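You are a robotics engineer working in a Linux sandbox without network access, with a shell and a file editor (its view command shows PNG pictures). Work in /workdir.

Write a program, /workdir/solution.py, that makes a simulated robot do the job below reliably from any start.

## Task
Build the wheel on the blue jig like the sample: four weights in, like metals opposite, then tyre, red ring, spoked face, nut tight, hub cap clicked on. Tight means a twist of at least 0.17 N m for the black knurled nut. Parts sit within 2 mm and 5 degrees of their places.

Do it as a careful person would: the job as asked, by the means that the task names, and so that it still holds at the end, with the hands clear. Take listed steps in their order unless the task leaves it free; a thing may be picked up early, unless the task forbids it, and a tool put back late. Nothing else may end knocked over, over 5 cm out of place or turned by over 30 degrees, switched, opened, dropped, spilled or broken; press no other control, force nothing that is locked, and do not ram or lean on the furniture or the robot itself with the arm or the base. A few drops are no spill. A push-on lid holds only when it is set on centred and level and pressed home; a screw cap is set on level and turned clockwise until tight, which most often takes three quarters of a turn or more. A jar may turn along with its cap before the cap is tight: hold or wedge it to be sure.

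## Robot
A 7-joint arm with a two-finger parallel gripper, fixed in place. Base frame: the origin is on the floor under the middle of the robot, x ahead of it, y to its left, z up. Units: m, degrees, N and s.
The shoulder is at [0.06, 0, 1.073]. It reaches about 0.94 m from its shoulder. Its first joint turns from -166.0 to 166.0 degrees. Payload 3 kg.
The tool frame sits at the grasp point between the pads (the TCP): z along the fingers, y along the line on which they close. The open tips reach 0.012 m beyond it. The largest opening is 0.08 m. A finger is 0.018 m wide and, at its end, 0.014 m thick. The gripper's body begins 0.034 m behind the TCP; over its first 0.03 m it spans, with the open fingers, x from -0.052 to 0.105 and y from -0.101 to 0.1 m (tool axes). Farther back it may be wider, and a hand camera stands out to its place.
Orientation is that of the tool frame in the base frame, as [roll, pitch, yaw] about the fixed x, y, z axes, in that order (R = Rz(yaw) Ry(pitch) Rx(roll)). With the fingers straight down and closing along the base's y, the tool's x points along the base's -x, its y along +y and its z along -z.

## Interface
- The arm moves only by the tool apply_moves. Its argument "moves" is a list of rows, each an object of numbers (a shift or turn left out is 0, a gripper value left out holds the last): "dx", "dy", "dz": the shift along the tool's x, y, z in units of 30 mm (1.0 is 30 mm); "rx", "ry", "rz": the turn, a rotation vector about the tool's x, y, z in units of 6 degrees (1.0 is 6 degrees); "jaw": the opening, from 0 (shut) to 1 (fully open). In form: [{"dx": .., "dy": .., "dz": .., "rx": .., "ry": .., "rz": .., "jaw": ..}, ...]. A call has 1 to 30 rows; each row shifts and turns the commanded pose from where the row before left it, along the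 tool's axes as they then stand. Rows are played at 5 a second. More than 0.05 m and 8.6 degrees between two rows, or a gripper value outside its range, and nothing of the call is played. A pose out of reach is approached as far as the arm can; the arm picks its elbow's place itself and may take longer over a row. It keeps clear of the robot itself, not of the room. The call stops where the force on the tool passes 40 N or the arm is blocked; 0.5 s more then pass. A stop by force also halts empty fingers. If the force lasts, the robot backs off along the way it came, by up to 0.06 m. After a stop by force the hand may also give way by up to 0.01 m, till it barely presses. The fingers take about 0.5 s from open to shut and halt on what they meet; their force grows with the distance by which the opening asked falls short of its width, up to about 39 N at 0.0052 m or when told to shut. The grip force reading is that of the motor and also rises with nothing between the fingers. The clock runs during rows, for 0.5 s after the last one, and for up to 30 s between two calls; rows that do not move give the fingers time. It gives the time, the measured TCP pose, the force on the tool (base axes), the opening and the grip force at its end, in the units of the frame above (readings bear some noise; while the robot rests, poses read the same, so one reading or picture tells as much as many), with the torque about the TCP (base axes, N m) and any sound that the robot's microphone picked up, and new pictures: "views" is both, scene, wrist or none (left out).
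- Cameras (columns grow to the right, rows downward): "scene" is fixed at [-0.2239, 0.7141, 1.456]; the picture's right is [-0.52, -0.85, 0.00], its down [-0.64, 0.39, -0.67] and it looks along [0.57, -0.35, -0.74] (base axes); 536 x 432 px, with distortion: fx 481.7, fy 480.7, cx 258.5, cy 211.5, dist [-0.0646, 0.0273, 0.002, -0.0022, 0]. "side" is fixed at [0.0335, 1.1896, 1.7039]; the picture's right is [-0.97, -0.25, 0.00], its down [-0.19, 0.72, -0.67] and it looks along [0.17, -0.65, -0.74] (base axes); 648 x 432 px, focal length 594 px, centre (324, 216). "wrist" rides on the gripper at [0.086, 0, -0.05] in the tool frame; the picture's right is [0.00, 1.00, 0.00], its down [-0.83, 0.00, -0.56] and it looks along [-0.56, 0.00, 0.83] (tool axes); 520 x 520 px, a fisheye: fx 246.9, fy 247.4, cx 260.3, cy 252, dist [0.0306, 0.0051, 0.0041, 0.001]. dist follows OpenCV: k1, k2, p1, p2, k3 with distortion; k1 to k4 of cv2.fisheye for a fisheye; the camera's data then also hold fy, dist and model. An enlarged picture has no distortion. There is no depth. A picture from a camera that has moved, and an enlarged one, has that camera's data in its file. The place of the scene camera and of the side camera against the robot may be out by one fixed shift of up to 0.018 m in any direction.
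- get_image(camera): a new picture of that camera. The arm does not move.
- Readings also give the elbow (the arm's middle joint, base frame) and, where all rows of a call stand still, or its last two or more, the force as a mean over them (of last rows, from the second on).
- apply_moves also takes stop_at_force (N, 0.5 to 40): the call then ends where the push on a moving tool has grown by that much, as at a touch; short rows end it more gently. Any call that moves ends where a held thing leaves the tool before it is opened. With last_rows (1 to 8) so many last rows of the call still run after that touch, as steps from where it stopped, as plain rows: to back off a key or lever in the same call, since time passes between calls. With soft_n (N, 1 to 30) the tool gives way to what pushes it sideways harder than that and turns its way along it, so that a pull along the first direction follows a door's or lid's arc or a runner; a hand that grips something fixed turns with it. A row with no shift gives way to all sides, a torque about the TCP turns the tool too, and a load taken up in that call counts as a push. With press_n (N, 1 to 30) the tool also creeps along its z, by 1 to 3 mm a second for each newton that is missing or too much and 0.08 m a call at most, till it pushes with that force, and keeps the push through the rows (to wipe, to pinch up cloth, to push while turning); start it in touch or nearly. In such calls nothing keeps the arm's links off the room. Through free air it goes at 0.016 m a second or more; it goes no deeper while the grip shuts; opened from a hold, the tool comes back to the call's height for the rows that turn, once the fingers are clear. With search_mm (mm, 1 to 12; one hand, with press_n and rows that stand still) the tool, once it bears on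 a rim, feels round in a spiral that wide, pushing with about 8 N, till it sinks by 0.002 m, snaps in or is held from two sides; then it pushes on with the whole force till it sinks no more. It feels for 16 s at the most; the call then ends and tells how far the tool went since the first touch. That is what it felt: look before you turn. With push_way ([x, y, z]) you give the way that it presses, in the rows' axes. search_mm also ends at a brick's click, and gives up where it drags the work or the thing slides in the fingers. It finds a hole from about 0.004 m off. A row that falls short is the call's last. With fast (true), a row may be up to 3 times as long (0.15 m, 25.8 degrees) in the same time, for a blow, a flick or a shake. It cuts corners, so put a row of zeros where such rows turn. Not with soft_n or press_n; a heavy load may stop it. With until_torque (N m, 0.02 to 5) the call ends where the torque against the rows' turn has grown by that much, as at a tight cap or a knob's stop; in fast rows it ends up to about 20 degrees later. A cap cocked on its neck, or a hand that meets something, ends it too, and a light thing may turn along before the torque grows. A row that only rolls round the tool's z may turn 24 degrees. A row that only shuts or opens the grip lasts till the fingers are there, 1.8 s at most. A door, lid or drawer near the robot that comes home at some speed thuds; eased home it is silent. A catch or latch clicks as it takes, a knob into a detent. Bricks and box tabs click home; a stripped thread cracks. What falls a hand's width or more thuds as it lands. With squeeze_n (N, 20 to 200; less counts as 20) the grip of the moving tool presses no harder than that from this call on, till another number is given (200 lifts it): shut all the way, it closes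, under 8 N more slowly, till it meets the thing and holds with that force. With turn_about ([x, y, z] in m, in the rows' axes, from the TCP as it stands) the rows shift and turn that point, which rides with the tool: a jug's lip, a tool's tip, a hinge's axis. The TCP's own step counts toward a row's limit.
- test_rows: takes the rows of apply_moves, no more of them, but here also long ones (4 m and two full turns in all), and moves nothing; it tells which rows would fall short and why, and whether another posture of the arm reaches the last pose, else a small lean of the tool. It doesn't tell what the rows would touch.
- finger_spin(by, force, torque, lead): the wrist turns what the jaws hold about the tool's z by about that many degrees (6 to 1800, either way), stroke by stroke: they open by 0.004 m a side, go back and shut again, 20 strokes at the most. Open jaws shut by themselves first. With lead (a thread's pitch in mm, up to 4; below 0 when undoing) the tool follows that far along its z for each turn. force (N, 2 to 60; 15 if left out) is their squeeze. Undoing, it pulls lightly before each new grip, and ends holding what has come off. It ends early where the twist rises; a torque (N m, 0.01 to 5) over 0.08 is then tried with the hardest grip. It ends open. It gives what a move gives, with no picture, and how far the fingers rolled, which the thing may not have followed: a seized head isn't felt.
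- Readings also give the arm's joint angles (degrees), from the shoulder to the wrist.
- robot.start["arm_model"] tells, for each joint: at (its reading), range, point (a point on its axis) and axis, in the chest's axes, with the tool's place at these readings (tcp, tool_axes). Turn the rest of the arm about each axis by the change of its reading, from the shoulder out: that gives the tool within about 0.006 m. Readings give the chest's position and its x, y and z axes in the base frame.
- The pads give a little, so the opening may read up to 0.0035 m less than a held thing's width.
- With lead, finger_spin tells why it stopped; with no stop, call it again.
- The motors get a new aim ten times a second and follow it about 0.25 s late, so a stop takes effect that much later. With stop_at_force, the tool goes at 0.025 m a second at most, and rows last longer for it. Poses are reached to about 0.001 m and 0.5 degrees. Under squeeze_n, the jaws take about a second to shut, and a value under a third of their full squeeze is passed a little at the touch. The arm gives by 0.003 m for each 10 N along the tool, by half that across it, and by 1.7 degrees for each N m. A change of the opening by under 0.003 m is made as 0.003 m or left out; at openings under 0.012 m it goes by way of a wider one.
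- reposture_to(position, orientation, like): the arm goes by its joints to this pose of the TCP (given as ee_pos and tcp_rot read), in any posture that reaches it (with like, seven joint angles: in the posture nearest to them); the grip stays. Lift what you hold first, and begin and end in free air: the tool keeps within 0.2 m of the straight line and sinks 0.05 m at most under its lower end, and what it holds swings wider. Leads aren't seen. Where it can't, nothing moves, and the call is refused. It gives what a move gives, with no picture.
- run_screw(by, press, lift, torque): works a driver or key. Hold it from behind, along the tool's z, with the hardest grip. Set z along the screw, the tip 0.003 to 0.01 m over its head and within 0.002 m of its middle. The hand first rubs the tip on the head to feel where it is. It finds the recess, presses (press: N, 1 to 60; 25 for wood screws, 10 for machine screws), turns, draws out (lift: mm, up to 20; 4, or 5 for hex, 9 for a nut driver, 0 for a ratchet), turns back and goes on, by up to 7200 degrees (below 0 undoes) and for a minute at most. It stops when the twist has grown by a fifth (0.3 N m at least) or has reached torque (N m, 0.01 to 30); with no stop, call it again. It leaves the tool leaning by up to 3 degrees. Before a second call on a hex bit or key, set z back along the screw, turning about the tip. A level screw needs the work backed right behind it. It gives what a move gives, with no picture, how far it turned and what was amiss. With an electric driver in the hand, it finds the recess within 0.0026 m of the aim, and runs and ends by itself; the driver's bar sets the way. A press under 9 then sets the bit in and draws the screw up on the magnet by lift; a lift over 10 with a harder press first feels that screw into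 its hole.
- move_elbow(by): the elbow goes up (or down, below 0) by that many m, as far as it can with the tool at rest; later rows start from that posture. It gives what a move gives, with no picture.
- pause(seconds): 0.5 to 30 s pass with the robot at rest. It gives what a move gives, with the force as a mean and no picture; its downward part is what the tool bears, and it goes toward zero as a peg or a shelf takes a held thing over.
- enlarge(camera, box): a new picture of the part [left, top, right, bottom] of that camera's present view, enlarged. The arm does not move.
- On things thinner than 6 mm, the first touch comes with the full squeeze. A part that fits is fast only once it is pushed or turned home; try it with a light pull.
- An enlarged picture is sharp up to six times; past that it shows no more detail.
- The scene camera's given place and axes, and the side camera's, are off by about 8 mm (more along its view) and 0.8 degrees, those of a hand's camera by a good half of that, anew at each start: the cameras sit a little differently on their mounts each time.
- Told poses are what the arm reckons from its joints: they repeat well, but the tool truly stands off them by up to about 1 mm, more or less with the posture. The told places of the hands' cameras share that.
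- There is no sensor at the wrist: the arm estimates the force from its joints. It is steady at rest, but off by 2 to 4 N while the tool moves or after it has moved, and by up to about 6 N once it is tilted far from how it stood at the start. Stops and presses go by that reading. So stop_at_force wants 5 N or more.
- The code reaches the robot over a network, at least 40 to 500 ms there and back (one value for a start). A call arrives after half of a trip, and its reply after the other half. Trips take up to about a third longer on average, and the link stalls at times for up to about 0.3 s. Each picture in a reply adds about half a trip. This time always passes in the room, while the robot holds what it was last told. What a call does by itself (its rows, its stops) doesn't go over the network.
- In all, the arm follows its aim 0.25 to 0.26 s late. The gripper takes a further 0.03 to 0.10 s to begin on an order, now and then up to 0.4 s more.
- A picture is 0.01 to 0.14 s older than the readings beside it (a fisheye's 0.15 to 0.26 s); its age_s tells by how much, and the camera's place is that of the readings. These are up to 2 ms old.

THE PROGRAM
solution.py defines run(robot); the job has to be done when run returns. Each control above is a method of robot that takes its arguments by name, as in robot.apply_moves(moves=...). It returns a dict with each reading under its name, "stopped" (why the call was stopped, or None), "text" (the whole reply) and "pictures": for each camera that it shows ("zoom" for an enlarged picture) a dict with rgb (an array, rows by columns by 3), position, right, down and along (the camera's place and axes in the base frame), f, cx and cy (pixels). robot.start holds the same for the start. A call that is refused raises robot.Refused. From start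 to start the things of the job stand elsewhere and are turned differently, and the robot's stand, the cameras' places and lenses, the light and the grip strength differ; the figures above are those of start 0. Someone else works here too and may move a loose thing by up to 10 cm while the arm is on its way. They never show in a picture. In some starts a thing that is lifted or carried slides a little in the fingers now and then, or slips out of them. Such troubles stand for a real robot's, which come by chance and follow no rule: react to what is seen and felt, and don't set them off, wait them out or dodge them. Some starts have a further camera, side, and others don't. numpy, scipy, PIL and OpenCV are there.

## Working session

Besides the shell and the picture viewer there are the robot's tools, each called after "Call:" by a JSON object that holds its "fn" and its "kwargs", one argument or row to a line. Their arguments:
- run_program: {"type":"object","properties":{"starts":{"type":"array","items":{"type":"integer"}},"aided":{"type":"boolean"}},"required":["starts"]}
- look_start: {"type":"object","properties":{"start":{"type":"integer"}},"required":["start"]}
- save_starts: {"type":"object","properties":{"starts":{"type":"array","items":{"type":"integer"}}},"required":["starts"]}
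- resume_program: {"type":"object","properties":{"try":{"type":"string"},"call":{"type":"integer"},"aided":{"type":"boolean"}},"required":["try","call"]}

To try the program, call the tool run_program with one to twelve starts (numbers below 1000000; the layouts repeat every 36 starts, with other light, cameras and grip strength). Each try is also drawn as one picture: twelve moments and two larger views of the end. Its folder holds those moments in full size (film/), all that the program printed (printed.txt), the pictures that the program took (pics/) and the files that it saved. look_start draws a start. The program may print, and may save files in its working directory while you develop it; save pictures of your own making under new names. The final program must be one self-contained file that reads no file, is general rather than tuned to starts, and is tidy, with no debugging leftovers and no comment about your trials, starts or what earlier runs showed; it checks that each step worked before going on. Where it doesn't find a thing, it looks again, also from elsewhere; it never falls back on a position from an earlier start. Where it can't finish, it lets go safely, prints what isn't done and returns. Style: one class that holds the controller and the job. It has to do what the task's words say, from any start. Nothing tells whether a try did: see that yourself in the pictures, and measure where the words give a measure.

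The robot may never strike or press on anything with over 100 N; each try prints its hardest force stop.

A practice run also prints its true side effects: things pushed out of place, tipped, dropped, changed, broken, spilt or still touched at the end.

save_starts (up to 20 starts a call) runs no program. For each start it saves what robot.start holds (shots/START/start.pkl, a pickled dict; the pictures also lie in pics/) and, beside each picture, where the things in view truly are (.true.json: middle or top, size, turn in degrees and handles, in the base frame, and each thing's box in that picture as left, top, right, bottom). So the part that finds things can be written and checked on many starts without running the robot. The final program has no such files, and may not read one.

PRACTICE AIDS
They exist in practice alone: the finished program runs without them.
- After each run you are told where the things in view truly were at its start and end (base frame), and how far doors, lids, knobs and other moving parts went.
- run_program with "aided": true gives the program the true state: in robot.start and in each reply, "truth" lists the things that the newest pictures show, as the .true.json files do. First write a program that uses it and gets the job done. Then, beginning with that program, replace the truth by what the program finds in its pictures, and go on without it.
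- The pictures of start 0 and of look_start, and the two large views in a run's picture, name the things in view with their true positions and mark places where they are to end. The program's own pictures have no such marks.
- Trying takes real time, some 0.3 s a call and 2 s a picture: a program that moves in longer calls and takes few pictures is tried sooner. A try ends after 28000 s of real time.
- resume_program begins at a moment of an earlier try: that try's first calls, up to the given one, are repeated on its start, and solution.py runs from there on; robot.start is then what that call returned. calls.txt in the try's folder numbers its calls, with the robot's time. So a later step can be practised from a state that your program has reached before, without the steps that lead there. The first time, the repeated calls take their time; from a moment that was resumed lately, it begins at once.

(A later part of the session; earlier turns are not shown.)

```bash
cd /workdir && cat src/a_geo.py
```

```text
from collections import namedtuple
from itertools import groupby, product, takewhile
from types import SimpleNamespace

import cv2
import numpy as np
from scipy.optimize import least_squares
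from scipy.spatial.transform import Rotation

MM = 0.001
UP = np.array([0.0, 0.0, 1.0])
BENCH = 0.75

# The arm: its shoulder and the lengths that decide its reach.
SHOULDER = np.array([0.06, 0.0, 1.073])
UPPER_ARM, FOREARM, WRIST_OFFSET, HAND_LENGTH = 0.3266, 0.3928, 0.088, 0.207

Pose = namedtuple("Pose", "at axes")
View = namedtuple("View", "picture at axes")
Grip = namedtuple("Grip", "pose width held cost")
Shape = namedtuple("Shape", "circles walls solid radius height")


# ---------------------------------------------------------------- geometry

def ramp(x, zero, one):
    return np.clip((x - zero) / (one - zero), 0.0, 1.0)


def unit(v):
    return v / np.linalg.norm(v, axis=-1, keepdims=True)


def heading(degrees):
    a = np.radians(degrees)
    return np.stack([np.cos(a), np.sin(a), np.zeros_like(a)], -1)


def azimuth(v):
    return np.degrees(np.arctan2(v[..., 1], v[..., 0]))


def apart(a, b):
    """The distance between two places, seen from above."""
    return np.linalg.norm((a - b)[..., :2], axis=-1)


def turn(vector):
    """The rotation matrix of a rotation vector in degrees."""
    return Rotation.from_rotvec(np.asarray(vector, float), degrees=True).as_matrix()


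def turn_between(a, b):
    """The rotation vector, in degrees along a's own axes, that takes the axes a to b."""
    return Rotation.from_matrix(a.T @ b).as_rotvec(degrees=True)


def upright(at, spin=0.0):
    return Pose(np.asarray(at, float), turn(spin * UP))


def tilt(pose):
    return np.degrees(np.arccos(np.clip(pose.axes[..., 2, 2], -1.0, 1.0)))


def compose(a, b):
    return Pose(a.at + (a.axes @ b.at[..., None])[..., 0], a.axes @ b.axes)


def inverse(a):
    return Pose(-a.at @ a.axes, a.axes.T)


def stacked(poses):
    """Many poses as one Pose of arrays."""
    return Pose(*map(np.array, zip(*poses)))


def pick(poses, index):
    return Pose(poses.at[index], poses.axes[index])


def lifted(pose, by):
    return Pose(pose.at + by * UP, pose.axes)


def backed(tool, by):
    """The tool drawn back from a grip: upward, but along its pads."""
    return Pose(tool.at + by * unit(UP - tool.axes[2, 1] * tool.axes[:, 1]), tool.axes)


def nudged(pose, step):
    """The pose shifted by step[:3] mm and turned by step[3:] degrees along its own axes."""
    return compose(pose, Pose(np.asarray(step[:3]) * MM, turn(step[3:])))


def bearing(p):
    return azimuth(p - SHOULDER)


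def polar(angle, radius, z):
    return np.r_[(SHOULDER + radius * heading(angle))[:2], z]


def hand_axes(yaw, lean=0.0):
    """Fingers down, the camera's side toward yaw, the finger tips leaning that way."""
    return Rotation.from_euler("ZYX", [yaw, -lean, 180.0], degrees=True).as_matrix()


def yaw_and_lean(axes):
    yaw = np.arctan2(axes[..., 0, 1], -axes[..., 1, 1])
    return np.degrees(yaw), np.degrees(np.arctan2(axes[..., 2, 0], -axes[..., 2, 2]))


def swing(tool):
    """The hand's yaw as the last joint feels it: 180 has the camera on the robot's side."""
    return (yaw_and_lean(tool.axes)[0] - bearing(tool.at) - 46.0) % 360.0 + 46.0


def spare_reach(tool):
    """How much farther the arm could stretch with the tool at this pose."""
    fingers = tool.axes[..., 2]
    flange = tool.at - HAND_LENGTH * fingers - SHOULDER
    across = np.linalg.norm(np.cross(flange, fingers), axis=-1)
    return UPPER_ARM + FOREARM - np.hypot(across - WRIST_OFFSET, (flange * fingers).sum(-1))


def within_reach(tool):
    """The pose, drawn in toward the robot until the arm can take it."""
    while spare_reach(tool) < 4 * MM and apart(tool.at, SHOULDER) > 0.4:
        tool = Pose(tool.at - MM * heading(bearing(tool.at)), tool.axes)
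    return tool


# ---------------------------------------------------------------- the parts

def turned(*outlines, holes=(), spokes=(), ragged=np.inf):
    """A round part from its (radius, height) outlines in mm; spokes and edges past `ragged` aren't fitted."""
    solid = np.zeros((800, 600), np.uint8)
    circles, walls = list(holes), []
    for outline in (*outlines, *spokes):
        mirrored = [(r or -1, z) for r, z in outline]
        cv2.fillPoly(solid, [np.int32(np.round(np.array(mirrored) * 10)) + (0, 10)], 1)
    for outline in outlines:
        circles += [(0, 0, r, z) for r, z in outline if 0 < r < ragged]
        walls += [(r, low, high) for (r, low), (same, high) in zip(outline, outline[1:])
                  if r == same and high > low + 2 and r < ragged]
    radius, height = np.concatenate(outlines).max(0) * MM
    return Shape(circles, walls, cv2.erode(solid, np.ones((3, 3))) > 0, radius, height)


POCKET_CIRCLE = 16.0
BARREL = turned([(0, 3), (29, 3), (29, 10), (24, 10), (24, 28), (23, 29), (7, 29), (7, 45), (4, 45),
                 (4, 65), (3, 66), (0, 66)],
                holes=[(*POCKET_CIRCLE * heading(a)[:2], 6.3, 29) for a in (0, 90, 180, 270)])
WEIGHT = turned([(0, 0), (5, 0), (6, 1), (6, 25), (5, 26), (0, 26)])
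TYRE = turned([(25.8, 0), (42, 0), (44, 2), (44, 34), (42, 36), (25.8, 36), (24.3, 34.5), (24.3, 1.5)], ragged=40)
RING = turned([(21, 0), (23.8, 0), (23.8, 3.5), (29, 3.5), (29, 7.3), (28.4, 8), (21.6, 8), (21, 7.3)])
FACE = turned([(19, 0), (20.6, 0), (20.6, 3.7), (25, 3.7), (25, 8), (24.2, 9), (19, 9)],
              [(4.4, 0), (10, 0), (10, 8.6), (9.6, 9), (4.4, 9)], spokes=[[(9, 2), (20, 2), (20, 6), (9, 6)]])
NUT = turned([(4.3, 0), (8.5, 0), (8.5, 2), (12, 2), (12, 10), (7, 10), (7, 13.1), (6.6, 13.5), (4.3, 13.5)])
CAP = turned([(8, 0), (9.7, 0), (10, 0.3), (10, 9), (8.5, 10.5), (0, 10.5), (0, 6.3), (7.2, 6.3), (7.2, 0.8)])
FOOT = BENCH + 16 * MM
TOP_OF_BARREL = upright(29 * MM * UP)
HERE = upright(np.zeros(3))

# In mm. Over the barrel's foot: where a part's underside meets the wheel, is let go and ends.
# On the part: from what height to what height the pads hold it, how far beside its axis, and its width there.
Kind = namedtuple("Kind", "name shape entry release seat tip top side width")
KINDS = {
    "tyre": Kind("tyre", TYRE, 29.0, 20.0, 10.0, 25.0, 36.0, 35.0, 25.0),
    "ring": Kind("red ring", RING, 46.0, 44.0, 42.2, 3.0, 8.0, 0.0, 58.0),
    "face": Kind("spoked face", FACE, 66.0, 48.3, 45.7, 3.0, 8.5, 0.0, 50.0),
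    "nut": Kind("nut", NUT, 66.0, 62.0, 54.6, 2.2, 10.0, 0.0, 24.5),
    "cap": Kind("hub cap", CAP, 68.1, 67.5, 64.8, 3.0, 9.0, 0.0, 20.0),
    "brass": Kind("brass weight", WEIGHT, 29.0, 22.5, 15.0, 16.0, 26.0, 0.0, 12.0),
    "steel": Kind("steel weight", WEIGHT, 29.0, 22.5, 15.0, 16.0, 26.0, 0.0, 12.0),
}
ORDER = [("brass", POCKET_CIRCLE, 0), ("brass", -POCKET_CIRCLE, 0),
         ("steel", 0, POCKET_CIRCLE), ("steel", 0, -POCKET_CIRCLE),
         ("tyre", 0, 0), ("ring", 0, 0), ("face", 0, 0), ("nut", 0, 0), ("cap", 0, 0)]
THREAD_PITCH = 1.25
STROKE_STEP = 8
NUT_OPENING = 32 * MM
TIGHT = 0.17
SEEN_WELL = 0.36
FEW_EDGES = 32
STEEPEST = 65


def is_small(shape):
    return shape.radius < 15 * MM


def middle(shape, pose):
    return pose.at + pose.axes[:, 2] * shape.height / 2


def centred(shape, place, axes):
    """The pose of a part with its middle at a place."""
    return Pose(place - axes[:, 2] * shape.height / 2, axes)


def resting_place(shape, pose):
    """The point under a part's middle, level with its lowest edge."""
    lowest = min(z * pose.axes[2, 2] - r * np.hypot(*pose.axes[2, :2]) for _, _, r, z in shape.circles)
    return np.r_[middle(shape, pose)[:2], pose.at[2] + lowest * MM]


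def resting(shape, tipped):
    """The pose of a part that rests on the origin, tipped by some degrees: 90 lies, 180 is upside down."""
    pose = Pose(np.zeros(3), turn((0, tipped, 0)))
    return Pose(-resting_place(shape, pose), pose.axes)


def levelled(shape, pose, place):
    """A part set down at a place, in the stable posture nearest to its pose."""
    return compose(upright(place, azimuth(pose.axes[:, 2])), resting(shape, 90 * round(tilt(pose) / 90)))


def steadied(shape, pose):
    """A pose set level on the bench if it is nearly so."""
    level = levelled(shape, pose, np.r_[middle(shape, pose)[:2], BENCH])
    lean = np.radians(abs(tilt(level) - tilt(pose))) * max(shape.radius, shape.height / 2)
    return level if lean < 1.5 * MM and abs(middle(shape, level)[2] - middle(shape, pose)[2]) < 2.5 * MM else pose


def every_way(shape):
    """The axes that a dropped part may come to rest with."""
    steepest = 90 if shape is WEIGHT else 180 if is_small(shape) else 54
    return [turn(tipped * heading(way)) for tipped in range(0, steepest + 1, 15 if is_small(shape) else 9)
            for way in np.linspace(0, 360, 1 + int(22 * np.sin(np.radians(tipped))), endpoint=False)]


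def variations(shape, pose):
    """Poses a little higher, lower and tipped round a pose."""
    return [centred(shape, middle(shape, pose) + z * MM * UP, pose.axes @ turn(tipped))
            for z in (0, -4, 4) for tipped in (np.zeros(3), *6 * heading(np.arange(0, 360, 45)))]
```

```bash
cd /workdir && cat src/b_vis.py
```

```text
# ---------------------------------------------------------------- pictures

def view_of(picture, mount=np.zeros(6)):
    """A picture with its camera's pose, corrected by the error of the camera's mount."""
    told = Rotation.from_matrix(np.stack([picture[k] for k in ("right", "down", "along")], 1))
    return View(picture, *nudged(Pose(np.asarray(picture["position"]), told.as_matrix()), mount))


def project(view, points):
    lens = view.picture
    q = (points - view.at) @ view.axes
    k = lens.get("dist")
    if lens.get("model") == "fisheye":
        r = np.hypot(q[..., 0], q[..., 1]) + 1e-9
        t = np.arctan2(r, q[..., 2])
        s = t * t
        xy = q[..., :2] * (t * (1 + s * (k[0] + s * (k[1] + s * (k[2] + s * k[3])))) / r)[..., None]
    else:
        xy = q[..., :2] / np.maximum(q[..., 2:], 1e-6)
        if k is not None:
            s = np.minimum((xy * xy).sum(-1, keepdims=True), 1.0)
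            xy = xy * (1 + s * (k[0] + s * k[1]))
    return (lens["cx"], lens["cy"]) + xy * (lens["f"], lens.get("fy", lens["f"]))


def in_frame(view, pixels):
    height, width = view.picture["rgb"].shape[:2]
    return ((pixels > 3) & (pixels < (width - 4, height - 4))).all(-1)


def sample(image, pixels):
    """The image's values at a two-dimensional array of pixels."""
    return cv2.remap(image, np.float32(pixels), None, cv2.INTER_LINEAR)


def is_inside(shape, pose, points):
    q = (points - pose.at) @ pose.axes / (0.1 * MM)
    rows = np.clip(np.int32(q[..., 2] + 10.5), 0, shape.solid.shape[0] - 1)
    columns = np.minimum(np.int32(np.hypot(q[..., 0], q[..., 1]) + 0.5), shape.solid.shape[1] - 1)
    return shape.solid[rows, columns]


def finger_thickness(z):
    """In mm, at z mm along the tool."""
    return np.interp(-z, (-12, 6, 24, 34), (14, 15.5, 26, 26))


def is_finger(tool, opening, points):
    x, y, z = np.moveaxis((points - tool.at) @ tool.axes / MM, -1, 0)
    depth = np.abs(y) - opening / MM / 2
    return (np.abs(x) < 10) & (z < 13) & (depth > 0.3) & (depth < finger_thickness(z) + 1)


def edges_of(shape, eye):
    """Points on a shape's edges and on its outline as seen from `eye`, and the edges' directions."""
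    points, ways = [], []
    for x, y, r, z in shape.circles:
        angles = np.linspace(0, 360, int(30 + 2.5 * r), endpoint=False)
        points.append((x, y, z) + r * heading(angles))
        ways.append(heading(angles + 90))
    for r, low, high in shape.walls:
        half = np.degrees(np.arccos(min(r * MM / np.hypot(*eye[:2]), 1.0)))
        heights = np.arange(low + 0.7, high - 0.5, 1.0)[:, None]
        for angle in azimuth(eye) + np.array([-half, half]):
            points.append(r * heading(angle) + heights * UP)
            ways.append(np.ones_like(heights) * UP)
    return np.concatenate(points) * MM, np.concatenate(ways)


def visible_edges(view, group, pose, is_screen):
    """The edges that show of a group of (shape, pose within the group), in the group's axes."""
    points, ways = [], []
    for shape, place in group:
        whole = compose(pose, place)
        on, along = edges_of(shape, (view.at - whole.at) @ whole.axes)
        points.append(place.at + on @ place.axes.T)
        ways.append(along @ place.axes.T)
    points, ways = np.concatenate(points), np.concatenate(ways)
    world = pose.at + points @ pose.axes.T
    steps = np.r_[np.arange(0.4, 6, 0.4), np.arange(6, 75, 1.0)] * MM
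    sights = unit(view.at - world)
    rays = world[:, None] + sights[:, None] * steps[:, None]
    hidden = is_screen(rays) | (np.abs((sights * (ways @ pose.axes.T)).sum(1, keepdims=True)) > 0.95)
    for shape, place in group:
        hidden |= is_inside(shape, compose(pose, place), rays)
    shown = ~hidden.any(1) & in_frame(view, project(view, world))
    return points[shown], ways[shown]


def edge_pixels(view, pose, points, ways):
    """Where edge points lie in the picture, and the normals of their edges there."""
    pixels = project(view, pose.at + points @ pose.axes.T)
    ahead = unit(project(view, pose.at + (points + 0.1 * MM * ways) @ pose.axes.T) - pixels)
    return pixels, ahead[:, ::-1] * (1, -1)


def slopes(rgb, blur):
    """The colour gradients along the columns and rows, and the strength from which one counts."""
    soft = cv2.GaussianBlur(np.float32(rgb), (0, 0), blur)
    across, down = (cv2.Sobel(soft, cv2.CV_32F, *way, scale=0.125) for way in ((1, 0), (0, 1)))
    return across, down, (1.2 + 0.022 * soft.mean(-1)) / np.sqrt(blur)


def best_shift(field, pixels, normals, reach):
    """The shift in the picture that lays the most model edges on like-directed picture edges."""
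    steps = np.arange(-int(reach / 2), int(reach / 2) + 1) * 2
    shifts = np.stack(np.meshgrid(steps, steps), -1).reshape(-1, 2)
    shifts = shifts[np.hypot(*shifts.T) <= reach]
    doubled = np.stack([normals[:, 0] ** 2 - normals[:, 1] ** 2, 2 * normals.prod(1)], -1)
    scores = np.concatenate([(sample(field, block[:, None] + pixels) * doubled).sum((1, 2))
                             for block in np.array_split(shifts, len(shifts) // 4000 + 1)])
    return shifts[scores.argmax()], scores.max() / (len(pixels) + 20)


def snap(gradients, pixels, normals, window):
    """For each edge point: how far along its normal the picture's edge lies, and how sure it is."""
    offsets = np.arange(-window - 1, window + 1.1, 0.5)
    across, down, floor = (sample(g, pixels[:, None] + normals[:, None] * offsets[:, None]) for g in gradients)
    nx, ny = normals[:, 0, None, None], normals[:, 1, None, None]
    strength = np.linalg.norm(across * nx + down * ny, axis=-1)
    askew = np.linalg.norm(across * ny - down * nx, axis=-1)
    sure = np.clip(strength ** 2 - 3 * askew ** 2, 0, None) / (strength ** 2 + floor ** 2 + 1e-6)
    before, at, after = strength[:, :-2], strength[:, 1:-1], strength[:, 2:]
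    peaks = (at >= before) & (at > after)
    merit = peaks * sure[:, 1:-1] * np.exp(-0.5 * (offsets[1:-1] / window) ** 2)
    best = np.arange(len(pixels)), merit.argmax(1)
    bend = np.maximum(2 * at[best] - before[best] - after[best], 1e-6)
    fine = np.clip(0.25 * (after[best] - before[best]) / bend, -0.25, 0.25)
    return offsets[1:-1][best[1]] + fine, (peaks * sure[:, 1:-1])[best]


def fit_pose(view, group, guesses, spread, reach, is_screen):
    """Lays a group's edges on the picture. Returns its pose and the share of its edges found.

    The search runs `reach` mm round each guess; `spread` tells how free the pose is along and
    about its own axes (mm, degrees); `is_screen` tells which points lie in something else.
    """
    rgb, spread = view.picture["rgb"], np.maximum(spread, 1e-3)
    across, down, floor = slopes(rgb, 2.0)
    field = np.stack([(across ** 2 - down ** 2).sum(-1), 2 * (across * down).sum(-1)], -1)
    field /= ((across ** 2 + down ** 2).sum(-1) + floor ** 2)[..., None]
    scale = view.picture["f"] * MM / np.linalg.norm(guesses[0].at - view.at)
    ranked = []
    for guess in guesses:
        points, ways = visible_edges(view, group, guess, is_screen)
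        if len(points) >= FEW_EDGES:
            pixels, normals = edge_pixels(view, guess, points, ways)
            ranked.append((*best_shift(field, pixels, normals, reach * scale), guess, points, ways))
    gradients, found = slopes(rgb, 1.0), [(guesses[0], 0.0, 0)]
    for shift, _, guess, points, ways in sorted(ranked, key=lambda entry: -entry[1])[:3 + len(guesses) // 30]:
        step = np.zeros(6)
        for window in (0, 6, 5, 4, 3, 2, 2, 1.5):
            pose = nudged(guess, step)
            if window in (6, 3):
                points, ways = visible_edges(view, group, pose, is_screen)
                if len(points) < FEW_EDGES:
                    break
            pixels, normals = edge_pixels(view, pose, points, ways)
            offsets, sure = snap(gradients, pixels, normals, window) if window else (normals @ shift, 1.0)
            moved = [edge_pixels(view, nudged(guess, step + d), points, ways)[0] for d in 0.01 * np.eye(6)]
            jacobian = 100 * ((moved - pixels) * normals).sum(-1).T * spread
            change = np.zeros(6)
            for _ in range(6):
                misses = (offsets - jacobian @ change) / (0.4 * window or np.inf)
                weighted = jacobian.T * sure / (1 + misses ** 2) ** 2 * 100 / len(points)
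                change = np.linalg.solve(weighted @ jacobian + np.eye(6), weighted @ offsets - step / spread)
            step = step + change * spread
        else:
            found.append((nudged(guess, step), float((sure * (np.abs(offsets) < 1.2)).mean()), len(points)))
    return max(found, key=lambda entry: entry[1] * np.sqrt(entry[2]))[:2]


def fit_twice(looks, shape, guesses, reach):
    """The pose of a part that a look from the side and one from above agree on, or None."""
    poses, planes, top = [], [], upright(shape.height * UP)
    for view, is_screen in looks:
        pose, quality = fit_pose(view, [(shape, HERE)], poses or guesses, (3, 3, 2, 3, 3, 0), reach, is_screen)
        if quality < 0.35:
            return None
        poses.append(pose)
        sight = unit(compose(pose, top).at - view.at)
        planes.append(np.eye(3) - np.outer(sight, sight))
    feet = np.concatenate([plane @ compose(pose, top).at for plane, pose in zip(planes, poses)])
    point, misses, *_ = np.linalg.lstsq(np.concatenate(planes), feet, rcond=None)
    return compose(Pose(point, poses[0].axes), inverse(top)) if misses.sum() < (1.5 * MM) ** 2 else None


def fit_fallen(looks, shape, spot):
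    """The pose of a part that lies in any way with its middle near a spot, or None."""
    view, is_screen = looks[0]
    guesses = [centred(shape, spot + rise * UP, axes)
               for rise in np.arange(0, 0.45 * shape.radius, 8 * MM) for axes in every_way(shape)]
    for _ in range(2):
        guesses = variations(shape, fit_pose(view, [(shape, HERE)], guesses, (3, 3, 2, 3, 3, 0), 12, is_screen)[0])
    return fit_twice(looks, shape, guesses, 12)


def changed_spot(befores, afters, foot, size):
    """Where on the wheel a thing of some size has appeared between two sets of views, and how clearly."""
    steps, hub = np.arange(-44, 45, 2), foot + 0.03 * UP
    grid = foot + MM * np.stack(np.meshgrid(steps, steps, steps + 42), -1).reshape(len(steps), -1, 3)
    score = (apart(grid, foot) < 45 * MM) & (grid[..., 2] < foot[2] + 85 * MM - 0.6 * apart(grid, foot))
    for before, after in zip(befores, afters):
        old, new = (np.log(cv2.GaussianBlur(np.float32(view.picture["rgb"]), (0, 0), 1) + 15) for view in (before, after))
        old = np.roll(old, np.int32(np.round(project(after, hub) - project(before, hub))), (1, 0))
        old += np.median(new - old, (0, 1))
        change = np.maximum(new - cv2.dilate(old, np.ones((5, 5))), cv2.erode(old, np.ones((5, 5))) - new).max(-1)
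        blur = 0.8 * size * after.picture["f"] / np.linalg.norm(hub - after.at)
        score = score * sample(cv2.GaussianBlur(np.float32(ramp(change, 0.05, 0.15)), (0, 0), blur), project(after, grid))
    return grid[np.unravel_index(score.argmax(), score.shape)], float(np.sqrt(score.max()))


def fit_mount(sightings):
    """The camera's mount error that makes sightings (told view, pose seen) of one upright thing agree."""
    def misses(x):
        thing, rows = upright(x[6:9] * MM, x[9]), [x[:6] / (4, 4, 10, 1, 1, 1), [(x[8] - FOOT / MM) / 0.5]]
        for view, pose in sightings:
            camera = Pose(view.at, view.axes)
            seen = compose(nudged(camera, x[:6]), compose(inverse(camera), pose))
            twist = turn_between(thing.axes, seen.axes)
            twist[2] = (twist[2] + 45) % 90 - 45
            rows += [(compose(seen, TOP_OF_BARREL).at - compose(thing, TOP_OF_BARREL).at) / (0.3 * MM), twist / 0.15]
        return np.concatenate(rows)

    first = sightings[0][1]
    x = least_squares(misses, np.r_[np.zeros(6), first.at / MM, azimuth(first.axes[:, 0])], loss="soft_l1")
    return x.x[:6], upright(x.x[6:9] * MM, x.x[9]), float(np.abs(x.fun[7:]).max())


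def settled(view, shape, pose):
    """A fitted pose set level, and slid along the line of sight onto the bench if it is that near."""
    place = resting_place(shape, pose)
    if abs(place[2] - BENCH) < 2.2 * MM:
        sight = place + min(shape.height, 2 * shape.radius) * UP - view.at
        place = place + sight / sight[2] * (BENCH - place[2])
    return levelled(shape, pose, place)
```

```bash
cd /workdir && cat src/c_map.py src/d_plan.py; cat src/z_run.py
```

```text
# ---------------------------------------------------------------- the bench from above

WOOD, DARK, GREY, RED, GOLD, DULL, SEEN = range(7)
LEVELS = np.array([9, 16, 24, 34, 46, 60, 80, 110, 160]) * MM
MAP_CELL = 3 * MM

# How each part looks from above: heights to look at, and bands (inner and outer radius, colour).
LOOKS = {
    "tyre": ((36,), [(28, 41, DARK), (0, 22, DULL), (54, 62, WOOD)]),
    "ring": ((8,), [(22.5, 27.5, RED), (0, 16, DULL), (33, 38, WOOD)]),
    "face": ((9,), [(20, 24, GREY), (6, 9, GREY), (30, 35, WOOD)]),
    "nut": ((10,), [(5, 11, DARK), (17, 21, WOOD)]),
    "cap": ((11,), [(0, 8.5, GOLD), (16, 20, WOOD)]),
    "brass": ((27, 9), [(0, 4, GOLD), (15, 19, WOOD)]),
    "steel": ((27, 9), [(0, 4, GREY), (15, 19, WOOD)]),
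}


def tints(rgb, blur, usable=True):
    """How red, blue and light each pixel is, on a log scale that is balanced on the bench's wood."""
    logs = np.log(cv2.GaussianBlur(np.float32(rgb), (0, 0), blur) + 4)
    red, blue, light = logs[..., 0] - logs[..., 1], logs[..., 2] - logs[..., 1], logs[..., 1]
    brown = usable & (red > 0.15) & (blue < -0.15)
    if brown.sum() < 2000:
        return red, blue, light - 4.5
    return red - np.median(red[brown]) + 0.28, blue - np.median(blue[brown]) - 0.33, light - np.median(light[brown])


def woodness(red, blue):
    return np.float32(ramp(np.abs(red - 0.27), 0.22, 0.15) * ramp(np.abs(blue + 0.33), 0.28, 0.2))


def shine_of(view, metal):
    """For each pixel: how far it looks like an upward face of that metal. Upright faces mirror the bench."""
    red, blue, light = tints(view.picture["rgb"], 1.5)
    if metal == "brass":
        return np.float32(ramp(blue, -0.45, -0.65) * ramp(red, 0.55, 0.45))
    return np.float32(ramp(blue, -0.24, -0.12) * ramp(blue, 0.4, 0.25) * ramp(red, 0.22, 0.14) * ramp(light, -1.2, -0.8))


def lying_blob(view, shine, place, reach):
    """The pose of a lying weight within `reach` mm that best fills a shining patch on the wood, and how well."""
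    centre, shine = place + 9 * MM * UP, shine[::4, ::4]
    pixel, scale = project(view, centre) / 4, view.picture["f"] * MM / 4 / np.linalg.norm(centre - view.at)
    rows, columns = np.indices(shine.shape)
    half, fits = int(19 * scale), []
    for spin in range(0, 180, 5):
        normals = np.array([turn(angle * heading(spin)) @ UP for angle in range(-90, 91, 6)])
        sight = unit(view.at - centre)
        bright = normals[(normals @ sight > 0) & (2 * normals @ sight * normals[:, 2] > sight[2] - 0.2)]
        corners = np.concatenate([place + 6 * MM * (UP + bright) + end * MM * heading(spin) for end in (-12.5, 12.5)])
        outline = cv2.convexHull(np.float32(project(view, corners) / 4 - pixel + half))
        inside = cv2.fillConvexPoly(np.zeros((2 * half + 1,) * 2, np.float32), np.int32(outline * 16), 1, shift=4)
        band = cv2.dilate(inside, np.ones((int(3 * scale) * 2 + 1,) * 2)) - inside
        scores = cv2.filter2D(shine, -1, inside / inside.sum() - 1.5 * band / band.sum())
        scores[np.hypot(columns - pixel[0], rows - pixel[1]) > reach * scale] = -1
        fits.append((float(scores.max()), spin, *np.unravel_index(scores.argmax(), scores.shape)))
    fill, spin, row, column = max(fits)
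    ray = view.axes @ np.array([4 * column - view.picture["cx"], 4 * row - view.picture["cy"], view.picture["f"]])
    place = view.at + ray / ray[2] * (centre - view.at)[2] - 9 * MM * UP
    surround = place + (heading(np.arange(0, 360, 6)) * (20, 12, 0)) @ turn(spin * UP).T * MM
    on_wood = sample(woodness(*tints(view.picture["rgb"], 1.5)[:2]), project(view, surround)[None]).mean()
    return compose(upright(place, spin), resting(WEIGHT, 90)), ramp(fill, 0.3, 0.6) * ramp(on_wood, 0.25, 0.45)


def fit_loose(view, key, place, reach, is_screen):
    """The pose of a loose part within `reach` mm of a place, and how well it fits the picture."""
    group = [(KINDS[key].shape, HERE)]
    guesses = [upright(place), upright(place + 4 * MM * UP)]
    pose, quality = fit_pose(view, group, guesses, (10, 10, 3, 1, 1, 0), reach, is_screen)
    if KINDS[key].shape is not WEIGHT:
        return pose, quality
    shine = shine_of(view, key)
    top = pose.at + WEIGHT.height * UP + 3 * MM * heading(np.arange(0, 360, 15))
    quality *= ramp(sample(shine, project(view, top)[None]).mean(), 0.2, 0.6)
    if quality > 0.6:
        return pose, quality
    guess, fill = lying_blob(view, shine, place, reach + 8)
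    lying, edges = fit_pose(view, group, [guess], (0.3, 1, 2, 3, 0.3, 0), 1, is_screen)
    return max((pose, quality), (lying, fill * (0.3 + 0.6 * edges)), key=lambda fit: fit[1])


def colour_classes(view):
    """For each pixel of a wrist picture: how far it is wood, dark, grey, red, gold, dull and usable."""
    rows, columns = np.indices(view.picture["rgb"].shape[:2])
    usable = (rows < 322) & (np.hypot(rows - view.picture["cy"], columns - view.picture["cx"]) < 250)
    red, blue, light = tints(view.picture["rgb"], 0.6, usable)
    neutral = ramp(blue, -0.17, -0.08) * ramp(red, 0.2, 0.1) * ramp(blue, 0.35, 0.2)
    wood = woodness(red, blue)
    dark = ramp(light, -0.3, -0.55) * ramp(blue, -0.26, -0.14)
    gold = ramp(blue - 0.25 * light, -0.55, -0.7) * ramp(red, 0.45, 0.35)
    hole = ramp(cv2.morphologyEx(light, cv2.MORPH_BLACKHAT, np.ones((19, 19))), 0.5, 0.7)
    classes = wood * (1 - hole), dark, neutral * ramp(light, -0.45, -0.2), ramp(red, 0.6, 0.85), gold
    dull = np.maximum(wood, ramp(light, -0.3, -0.55))
    return np.float32(np.stack([*classes, dull, np.ones_like(dull)], -1) * usable[..., None])


def grid_under(views, cell, margin):
    places = np.array([view.at[:2] for view in views])
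    xs, ys = (np.arange(low - margin, high + margin, cell) for low, high in zip(places.min(0), places.max(0)))
    return np.stack(np.meshgrid(xs, ys, [BENCH]), -1)[:, :, 0]


def mosaic(views, colours, grid, height, sharpness):
    """The colour classes on a level plane, steep and near views counting the most."""
    total = np.zeros(grid.shape[:2] + (SEEN + 1,), np.float32)
    for view, classes in zip(views, colours):
        near = np.ix_(np.abs(grid[:, 0, 1] - view.at[1]) < 0.3, np.abs(grid[0, :, 0] - view.at[0]) < 0.3)
        points = grid[near] + height * UP
        steep = unit(view.at - points)[..., 2:]
        total[near] += sample(classes, project(view, points)) * steep ** sharpness
    return total / (total[..., SEEN:] + 0.01 * 0.7 ** sharpness)


def candidates(views, kinds):
    """For each kind of part: (score, place) of the spots that look like it, the best first."""
    colours, cell, found = [colour_classes(view) for view in views], 1.25, {}
    grid = grid_under(views, cell * MM, 0.2)
    for kind in kinds:
        heights, bands = LOOKS[kind]
        best = 0.0
        for height in heights:
            plane, score = mosaic(views, colours, grid, height * MM, 10), 1.0 if height == heights[0] else 0.85
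            for inner, outer, colour in bands:
                radii = np.hypot(*np.indices((2 * int(outer / cell) + 1,) * 2) - int(outer / cell)) * cell
                band = np.float32((radii >= inner) & (radii <= outer))
                share = cv2.filter2D(plane[..., colour], -1, band / band.sum())
                score = score * (ramp(share, 0.15, 0.75) if colour == WOOD else share)
            best = np.maximum(best, cv2.GaussianBlur(np.float32(score), (0, 0), 1.0))
        peaks = (best > 0.12) & (best == cv2.dilate(best, np.ones((29, 29)))) & (apart(grid, SHOULDER) < 0.93)
        found[kind] = sorted(zip(best[peaks], grid[peaks]), key=lambda entry: -entry[0])
    return found


def bench_map(views, known):
    """Where the bench is, and how high things on it may stand: what no view sees wood through.

    Known things, given by their undersides and radii, are left out, but not what they stand on.
    """
    colours = [colour_classes(view) for view in views]
    grid = grid_under(views, MAP_CELL, 0.25)
    ground = mosaic(views, colours, grid, 0.0, 6)
    wood = cv2.morphologyEx(np.uint8(ground[..., WOOD] > 0.6), cv2.MORPH_OPEN, np.ones((5, 5)))
    labels = cv2.connectedComponents(wood)[1]
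    largest = np.uint8(labels == 1 + np.bincount(labels.ravel(), minlength=2)[1:].argmax())
    bench = np.zeros_like(wood)
    if largest.any():
        cv2.fillConvexPoly(bench, cv2.convexHull(cv2.findNonZero(largest)), 1)
    bench = cv2.erode(bench & (ground[..., SEEN] > 0.9), np.ones((5, 5))) > 0
    standing = bench & (mosaic(views, colours, grid, LEVELS[0], 10)[..., WOOD] < 0.45)
    for place, radius in known:
        standing &= apart(grid, place) > radius
    heights = np.float32(standing * LEVELS[1])
    for level, above in zip(LEVELS[1:], LEVELS[2:]):
        standing &= mosaic(views, colours, grid, level, 2)[..., WOOD] < 0.15
        heights[standing] = above
    for place, _ in known:
        heights[apart(grid, place) < 7 * MM] = LEVELS[1] * (place[2] > BENCH + 2 * MM)
    # Thin, shiny rims hardly show, so what stands high is taken to be a little wider.
    skyline = cv2.dilate(np.minimum(heights, 0.08), np.ones((11, 11)))
    return SimpleNamespace(grid=grid, heights=heights, skyline=skyline, rims=np.minimum(skyline, 0.046),
                           room=room_round(heights > 0), elbow_room=room_round((heights > 0) | ~bench))


def bluest_spot(views):
    """The place within reach that the most views show as a blue patch, and how clearly."""
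    steps = np.arange(-1, 1, 4 * MM)
    grid = np.stack(np.meshgrid(steps + SHOULDER[0], steps, [BENCH + 8 * MM]), -1)[:, :, 0]
    votes = np.zeros(grid.shape[:2], np.float32)
    for view in views:
        red, green, blue = np.float32(sample(view.picture["rgb"], project(view, grid))).transpose(2, 0, 1)
        votes += (blue > 1.9 * red + 10) & (blue > 1.25 * green) & ((grid - view.at) @ view.axes[:, 2] > 0)
    votes = cv2.GaussianBlur(votes, (0, 0), 8) * (apart(grid, SHOULDER) < 0.92)
    best = np.unravel_index(votes.argmax(), votes.shape)
    return grid[best], float(votes[best])


def map_values(bench, layer, points):
    """A layer of the bench map under some points."""
    cells = np.int32(np.round((points[..., :2] - bench.grid[0, 0, :2]) / MAP_CELL))
    cells = np.clip(cells, 0, np.array(layer.shape[::-1]) - 1)
    return layer[cells[..., 1], cells[..., 0]]


def room_round(mask):
    """For each cell of the bench map, how far the nearest cell of the mask is."""
    return cv2.distanceTransform(np.uint8(~mask), cv2.DIST_L2, 5).clip(0, 1000) * MAP_CELL


# ---------------------------------------------------------------- the hand's shape and its grips

def finger_points(opening, play=0.0):
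    """Points on the fingers, in the tool's axes, taking in a further opening by `play`."""
    outline = list(product((-9, 9), np.linspace(0, 1, 6))) + list(product((-4.5, 0, 4.5), (0, 1)))
    rings = [(x, share, z) for z in (*range(12, -14, -2), -17, -22, -28) for x, share in outline]
    x, share, z = np.transpose(rings + list(product((-4.5, 0, 4.5), (0.33, 0.67), (12,))))
    y = opening / MM / 2 + share * (finger_thickness(z) + play / MM / 2)
    return MM * np.r_[np.c_[x, y, z], np.c_[x, -y, z]]


BODY = MM * np.array(
    [(x, y, z) for y in range(-100, 101, 10) for x, z in ((-18, -34), (0, -34), (18, -34), (-30, -50),
                                                          (30, -50), (-32, -90), (32, -90))]
    + [(x, y, z) for y in (-16, 0, 16) for x, z in ((-38, -45), (-52, -45), (-52, -70), (55, -65),
                                                    (75, -62), (88, -56), (99, -52), (105, -62))]
    + [(*(50 * heading(a)[:2]), z) for a in range(0, 360, 30) for z in (-110, -150)])


LEANS = (0, 10, 17, 24, 28, 32, 36, 40, -15, -24, -30, -35, -40)
BLOCKED = 1000.0


def lowest_edge(lean):
    """Where the finger tips' lowest edge lies from the TCP, with the hand at yaw 0."""
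    return hand_axes(0, lean) @ np.array([-9 * np.sign(lean), 0, 12]) * MM


def grip_on(kind, posture, yaw, lean, x, y, tip):
    """The grip on a part in some posture with the TCP over x, y and the finger tips at height `tip` (mm)."""
    tool = Pose(np.array([x, y, tip]) * MM - lowest_edge(lean)[2] * UP, hand_axes(yaw, lean))
    pose = compose(inverse(posture), tool)
    wall = (np.linspace(0, kind.top, 100)[:, None] * MM * UP - pose.at) @ pose.axes / MM
    held = kind.top * np.mean((np.abs(wall[:, 0]) < 9) & (wall[:, 2] < 12))
    lost = max(1 - held / (kind.top - kind.tip), 0)
    awkward = (lean / 12) ** 2 + max(-lean / 12, 0) + (x / 4) ** 2
    cost = awkward * (1 if posture is HERE else 0.2) + (lost / 0.3) ** 2
    return Grip(pose, kind.shape.height / MM if yaw % 180 else kind.width, held, cost if lost < 0.63 else BLOCKED)


def standing_grips(kind, shallow):
    shifts = (0, -2.5, 2.5, -4.5, 4.5) if kind.shape is WEIGHT else (0,)
    raises = (0, 0.25, 0.5) if shallow else (0,)
    return [grip_on(kind, HERE, 0, lean, shift, side, kind.tip + raised * (kind.top - kind.tip))
            for lean, shift, side, raised in product(LEANS, shifts, {kind.side, -kind.side}, raises)]


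def fallen_grips(kind):
    """Grips on a small part that lies or is upside down; those that lean far can turn it by a quarter."""
    lying, height = resting(kind.shape, 90), kind.shape.height / MM
    across = product((0, 180), (0, 20, 35, 45, 50, 57, -26, -31, -39), (0, 16 - height / 2, height / 2 - 16), (0,))
    by_the_ends = product((90, 270), (0, 20, 35), (0,), (0, -4.5, 4.5))
    return ([grip_on(kind, lying, *way, 1.5) for way in (*across, *by_the_ends)]
            + [grip_on(kind, resting(kind.shape, 180), 0, lean, 0, 0, 3) for lean in (0, 17, 30, 36)])


def all_round(places, step=6, postures=(HERE,)):
    """The poses of a part in some postures at some places, turned all the way round in steps."""
    return stacked(compose(upright(place, spin), posture)
                   for place, spin, posture in product(np.atleast_2d(places), range(0, 360, step), postures))


def posts_of(shape, pose):
    """Upright cylinders (x, y, radius, top) that take in a part."""
    if tilt(pose) > 10:
        centres = pose.at + np.outer((0.15, 0.5, 0.85), shape.height * pose.axes[:, 2])
        return [(x, y, shape.radius + MM, z + shape.radius) for x, y, z in centres]
    steps = {BARREL.height: [(44, -6), (37, 6), (29, 10), (24, 29), (7, 45), (4, 66)],
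             TYRE.height: [(48, 36)], NUT.height: [(12.3, 10), (7, 13.5)]}
    posts = [(*pose.at[:2], r * MM, pose.at[2] + z * MM)
             for r, z in steps.get(shape.height, [(shape.radius / MM, shape.height / MM)])]
    if shape is BARREL:
        corners = pose.at + 40 * MM * heading(np.arange(45, 360, 90)) @ pose.axes.T
        posts += [(x, y, 17 * MM, z - 6 * MM) for x, y, z in corners]
    return posts


def clearance(points, posts):
    """For each row of points: how far it stays from all posts, as far as that is under a centimetre."""
    gaps = np.full(len(points), 0.01)
    low, high = points.min((0, 1)) - 0.01, points.max((0, 1)) + 0.01
    for x, y, radius, top in posts:
        if top > low[2] and low[0] - radius < x < high[0] + radius and low[1] - radius < y < high[1] + radius:
            beside = np.hypot(points[..., 0] - x, points[..., 1] - y) - radius
            gaps = np.minimum(gaps, np.maximum(beside, points[..., 2] - top).min(1))
    return gaps


def can_reach(tools):
    fingers = tools.axes[..., 2]
    outward = np.degrees(np.arctan2((fingers * heading(bearing(tools.at))).sum(-1), -fingers[..., 2]))
    return ((spare_reach(tools) > 0) & (np.abs(swing(tools) - 225) < 153)
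            & (outward < np.minimum(46, 80 * apart(tools.at, SHOULDER) - 12))
            & (fingers[..., 2] < -0.45) & (np.abs(tools.axes[..., 2, 1]) < 0.6))


def run(robot):
    WheelBuilder(robot).build()
```

```bash
cd /workdir && cat src/z_dev.py sm.sh lg.sh ed.py; ls runs/030_start121 | head -80
```

```text
import functools, pickle, traceback, time
np.set_printoptions(precision=1, suppress=True, linewidth=200)
LOG = open('log.txt', 'w'); FITS = []; CUR = []
def log(*a):
    print(*a, file=LOG, flush=True)
_fit = fit_pose
def fit_pose(view, group, guesses, spread, reach, is_screen):
    pose, q = _fit(view, group, guesses, spread, reach, is_screen)
    b = CUR[0]; n = len(FITS); FITS.append(0)
    p, w = visible_edges(view, group, pose, is_screen)
    im = view.picture['rgb'][..., ::-1].copy()
    if len(p):
        px, nn = edge_pixels(view, pose, p, w); o, s = snap(slopes(view.picture['rgb'], 1.0), px, nn, 1.5)
        for u, oo, ss in zip(px, o, s):
            cv2.circle(im, tuple(np.int32(u * 16)), 16, (0, 255, 0) if ss > 0.4 and abs(oo) < 1.2 else (255, 0, 255), -1, cv2.LINE_AA, 4)
    cv2.imwrite(f'f{n:03d}.jpg', im, [cv2.IMWRITE_JPEG_QUALITY, 85])
    d = compose(inverse(guesses[0]), pose)
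    log(f'      fit {n} q={q:.2f} n={len(p)} d', d.at / MM, turn_between(np.eye(3), d.axes))
    pic = dict(view.picture, rgb=cv2.imencode('.png', view.picture['rgb'])[1])
    pickle.dump(dict(pic=pic, cam=tuple(view[1:]), group=[(s.height, tuple(p)) for s, p in group], guesses=[tuple(g) for g in guesses], spread=spread, reach=reach,
                     tool=tuple(b.tool), opening=b.reading['grip_width'], pose=tuple(pose), q=q), open(f'f{n:03d}.pkl', 'wb'))
    return pose, q
def brief(x):
    if isinstance(x, SimpleNamespace) and hasattr(x, 'key'): return x.key
    if isinstance(x, SimpleNamespace) and hasattr(x, 'grip'):
        a = compose(x.start, x.grip.pose); g = compose(x.goal, x.grip.pose)
        return f'cost {x.cost:.0f} w {x.grip.width:.0f} held {x.grip.held:.1f} lean {yaw_and_lean(a.axes)[1]:.0f}>{yaw_and_lean(g.axes)[1]:.0f} roll {np.degrees(a.axes[2,1]):.0f} sw {swing(a):.0f}>{swing(g):.0f} tilt {tilt(x.start):.0f}>{tilt(x.goal):.0f}'
    if isinstance(x, Pose): return f'{x.at / MM} t{tilt(x):.0f}' if x.at.ndim == 1 else ""
    if isinstance(x, tuple): return ' '.join(brief(v) for v in x)
    if isinstance(x, (float, np.floating)): return f'{x:.4g}'
    if isinstance(x, (list, np.ndarray)): return ''
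    return str(x)[:40]
def wrap(name, pre):
    f = getattr(WheelBuilder, name)
    @functools.wraps(f)
    def g(self, *a, **k):
        if pre: log(f"{self.reading['clock']:.0f}s c{self.robot.n} > {name}", brief(a))
        r = f(self, *a, **k)
        if not pre or r is not None: log(f'   {name}', '' if pre else brief(a), '->', brief(r))
        return r
    setattr(WheelBuilder, name, g)
for n in 'fit_part set_aside put_down screw_down search press'.split():
    if hasattr(WheelBuilder, n): wrap(n, True)
for n in 'plan sight'.split(): wrap(n, False)
TW = []
_tw = WheelBuilder.twist
def tw(self, *a): r = _tw(self, *a); TW.append(round(r * 100)); return r
WheelBuilder.twist = tw
_sd = WheelBuilder.screw_down
def sd(self, *a):
    try: return _sd(self, *a)
    finally: log('twists', *TW[-15:], 'n', len(TW))
WheelBuilder.screw_down = sd
NAMES = dict(brass='brass wheel', steel='steel wheel', tyre='crawler tyre', ring='bead ring', face='spoked', nut='knurled', cap='hub cap')
def truth(self, part, near):
    ts = [t for t in self.robot.truth.values() if NAMES[part.key] in t['name']]
    if not ts: return ''
    t = min(ts, key=lambda t: np.linalg.norm(np.array(t['centre']) - near))
    return f"TRUE {(np.array(t['centre']) - self.wheel.at) / MM} t{t['tilt']} err {(near - np.array(t['centre'])) / MM}"
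_cs = changed_spot
def changed_spot(b, a, foot, size):
    r = _cs(b, a, foot, size); log('   changed', (r[0] - foot) / MM, round(r[1], 2))
    pickle.dump(([tuple(v) for v in b], [tuple(v) for v in a], foot, size), open(f'ch{len(FITS):03d}.pkl', 'wb')); return r
_fd = WheelBuilder.find
def fd(self, part):
    if part.pose: return _fd(self, part)
    try: return _fd(self, part)
    finally:
        if part.pose:
            m = middle(part.kind.shape, part.pose)
            log('FOUND', part.key, self.miss(part), f't{tilt(part.pose):.1f}', f'f{len(FITS) - 1}', truth(self, part, m))
        else: log('LOST', part.key, truth(self, part, self.wheel.at))
WheelBuilder.find = fd
_in = WheelBuilder.is_in
def ii(self, part):
    r = _in(self, part); m = (self.held_pose.at - self.on_wheel(part, part.kind.release)) / MM
    if not r or np.abs(m).max() > 1.5: log('   is_in', r, m, round(tilt(self.held_pose), 1))
    return r
WheelBuilder.is_in = ii
_ls = WheelBuilder.longest_stroke
def ls(self, nut):
    s = _ls(self, nut); log('stroke', len(s), 'lean', round(yaw_and_lean(s[0].axes)[1]), 'swings', round(swing(s[0])), round(swing(s[-1]))); return s
WheelBuilder.longest_stroke = ls
_sv = WheelBuilder.survey
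def sv(self):
    _sv(self); log('wheel', self.wheel.at / MM, round(apart(self.wheel.at, SHOULDER), 3), round(azimuth(self.wheel.axes[:, 0])))
    pickle.dump(dict(bench=vars(self.bench), wheel=tuple(self.wheel), parts=[p.pose and tuple(p.pose) for p in self.parts]), open('survey.pkl', 'wb'))
WheelBuilder.survey = sv
_cg = WheelBuilder.check_grip
def cg(self):
    g = self.grip; r = _cg(self); d = compose(g, inverse(self.grip))
    if np.linalg.norm(d.at) > 1.8 * MM or tilt(d) > 3 or not r: log('   GRIP moved', r, d.at / MM, round(tilt(d), 1), f'f{len(FITS) - 1}')
    return r
WheelBuilder.check_grip = cg
class Spy:
    def __init__(s, r): s.r = r; s.n = 0; s.truth = {}; s.start = r.start; s.Refused = r.Refused
    def __getattr__(s, name):
        def call(**k):
            s.n += 1; r = INJECT(s, name, k) or getattr(s.r, name)(**k)
            if r.get('truth') and r.get('pictures'):
                seen = {t['name'] for t in r['truth']}
                s.truth = {**{a: t for a, t in s.truth.items() if t['name'] not in seen}, **{(t['name'], i): t for i, t in enumerate(r['truth'])}}
            if name != 'enlarge':
                heard = [l for l in r['text'].split('\n') if l.startswith(('heard', 'search', 'felt'))]
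                opts = {a: b for a, b in k.items() if a in ('press_n', 'until_torque') or a == 'stop_at_force' and b > 7}
                if r['stopped'] or heard or opts or VERBOSE or max(np.abs(r['ft_force'])) > 8:
                    log(f"      c{s.n} {opts} at", np.array(r['ee_pos']) / MM, 'F', r['ft_force'], 'T', r['torque'], 'w', r['grip_width'], r['grip_force'], (r['stopped'] or '')[:110], heard or '', r['tcp_rot'] if VERBOSE or 'until_torque' in opts else '', r.get('heard', ''))
            return r
        return call
VERBOSE = False
INJECT = lambda *a: None
_print = print
def print(*a, **k):
    _print(*a, **k)
    if 'file' not in k: log('PRINT', *a)
def run(robot):
    b = WheelBuilder(Spy(robot)); CUR.append(b)
    try: b.build()
    except Exception: traceback.print_exc(file=LOG); print(traceback.format_exc()[-400:])
    log('mount', b.mount, 'wheel', b.wheel and b.wheel.at / MM, 'cpu', time.process_time()); LOG.flush()
#!/bin/sh
# one-run summary: only what is unusual
for d in runs/$1_*; do echo "== ${d#runs/} $(grep -h '^wheel' $d/log.txt | sed 's/  */ /g')"; sh lg.sh ${d#runs/} 400 | python3 -c "
import sys,re
last=None; out=[]; mx=0; cs=[]
for l in sys.stdin:
    l=l.rstrip()
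    if l.startswith('FOUND'):
        v=[float(x) for x in re.search(r'\[(.*?)\]',l).group(1).split()]; t=float(re.search(r' t([\d.]+)',l).group(1))
        if max(map(abs,v))<1.3 and t<3: continue
    elif l.startswith(' plan'):
        m=re.search(r'cost (\d+)',l)
        if m and int(m.group(1))<20: continue
    elif l.startswith(' sight'):
        if float(l.split()[-1])>0.42 or ' 14 ->' in l: continue
    elif re.match(r'\d+s c\d+ > (fit_part|screw_down|put_down)',l) or l.startswith(('wheel','mount',' screw_down -> True','PRINT The wheel is')): continue
    if l!=last: print(l[:${2:-125}])
    last=l
" | head -${3:-14}; done
#!/bin/sh
# condensed log
grep -v '^      fit' runs/$1/log.txt | sed 's/stopped in row \([0-9]*\): the force on the tool changed.*/touch/; s/  */ /g; s/\[ /[/g; s/ \]/]/g' | cut -c1-${2:-170}
class F:
    def __init__(s,p): s.p='src/'+p+'.py'; s.s=open(s.p).read()
    def sub(s,old,new):
        assert s.s.count(old)==1,(s.s.count(old),old[:70]); s.s=s.s.replace(old,new); open(s.p,'w').write(s.s)
    def between(s,a,b,new):
        i=s.s.index(a); j=s.s.index(b,i); s.s=s.s[:i]+new+s.s[j:]; open(s.p,'w').write(s.s)
A,B,C,D,E,Z=(F(n) for n in 'a_geo b_vis c_map d_plan e_job z_dev'.split())
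calls.txt
f000.jpg
f000.pkl
f001.jpg
f001.pkl
f002.jpg
f002.pkl
f003.jpg
f003.pkl
f004.jpg
f004.pkl
f005.jpg
f005.pkl
f006.jpg
f006.pkl
f007.jpg
f007.pkl
f008.jpg
f008.pkl
f009.jpg
f009.pkl
f010.jpg
f010.pkl
f011.jpg
f011.pkl
f012.jpg
f012.pkl
f013.jpg
f013.pkl
f014.jpg
f014.pkl
f015.jpg
f015.pkl
f016.jpg
f016.pkl
f017.jpg
f017.pkl
f018.jpg
f018.pkl
f019.jpg
f019.pkl
f020.jpg
f020.pkl
f021.jpg
f021.pkl
f022.jpg
f022.pkl
f023.jpg
f023.pkl
f024.jpg
f024.pkl
f025.jpg
f025.pkl
f026.jpg
f026.pkl
f027.jpg
f027.pkl
f028.jpg
f028.pkl
f029.jpg
f029.pkl
f030.jpg
f030.pkl
f031.jpg
f031.pkl
f032.jpg
f032.pkl
f033.jpg
f033.pkl
f034.jpg
f034.pkl
f035.jpg
f035.pkl
f036.jpg
f036.pkl
f037.jpg
f037.pkl
f038.jpg
f038.pkl
f039.jpg
```

```bash
cd /workdir && sed -n 262,290p src/e_job.py; python3 -c "
import cv2,numpy as np
ims=[cv2.resize(cv2.imread(f'runs/030_start121/f{n:03d}.jpg'),(400,400)) for n in (23,26,27)]
cv2.imwrite('/tmp/m.png',np.hstack(ims))"
```

```text
            if best > (0.6 if shape is WEIGHT else 0.44):
                break
        if found:
            part.pose, part.seen_at = found, found.at

    def claim_all(self, pictures):
        """Looks for all missing parts in some wide pictures; tells whether none is missing now."""
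        missing = [part for part in self.parts if not part.pose]
        spots = candidates(self.views(pictures), {part.key for part in missing})
        for part in sorted(missing, key=lambda part: -part.kind.shape.radius):
            self.claim(part, spots[part.key])
        return all(part.pose for part in missing)

    def search(self, near=None):
        """Looks for the missing parts: round a place first, then over more and more of the bench."""
        pictures = []
        if near is not None:
            for aside in (-6, 6):
                self.hover_over(polar(bearing(near) + aside, apart(near, SHOULDER), BENCH), 0.05, 0.17,
                                jaw=0.08, views="wrist")
                pictures.append(self.reading["pictures"]["wrist"])
            if self.claim_all(pictures):
                return
        for offsets in ((-22, -7, 8, 23, 38), (53, 68, -37, -52)):
            pictures += self.sweep([bearing(self.wheel.at) + offset for offset in offsets])
            if self.claim_all(pictures):
                return

    def pose_on_wheel(self, part):
```

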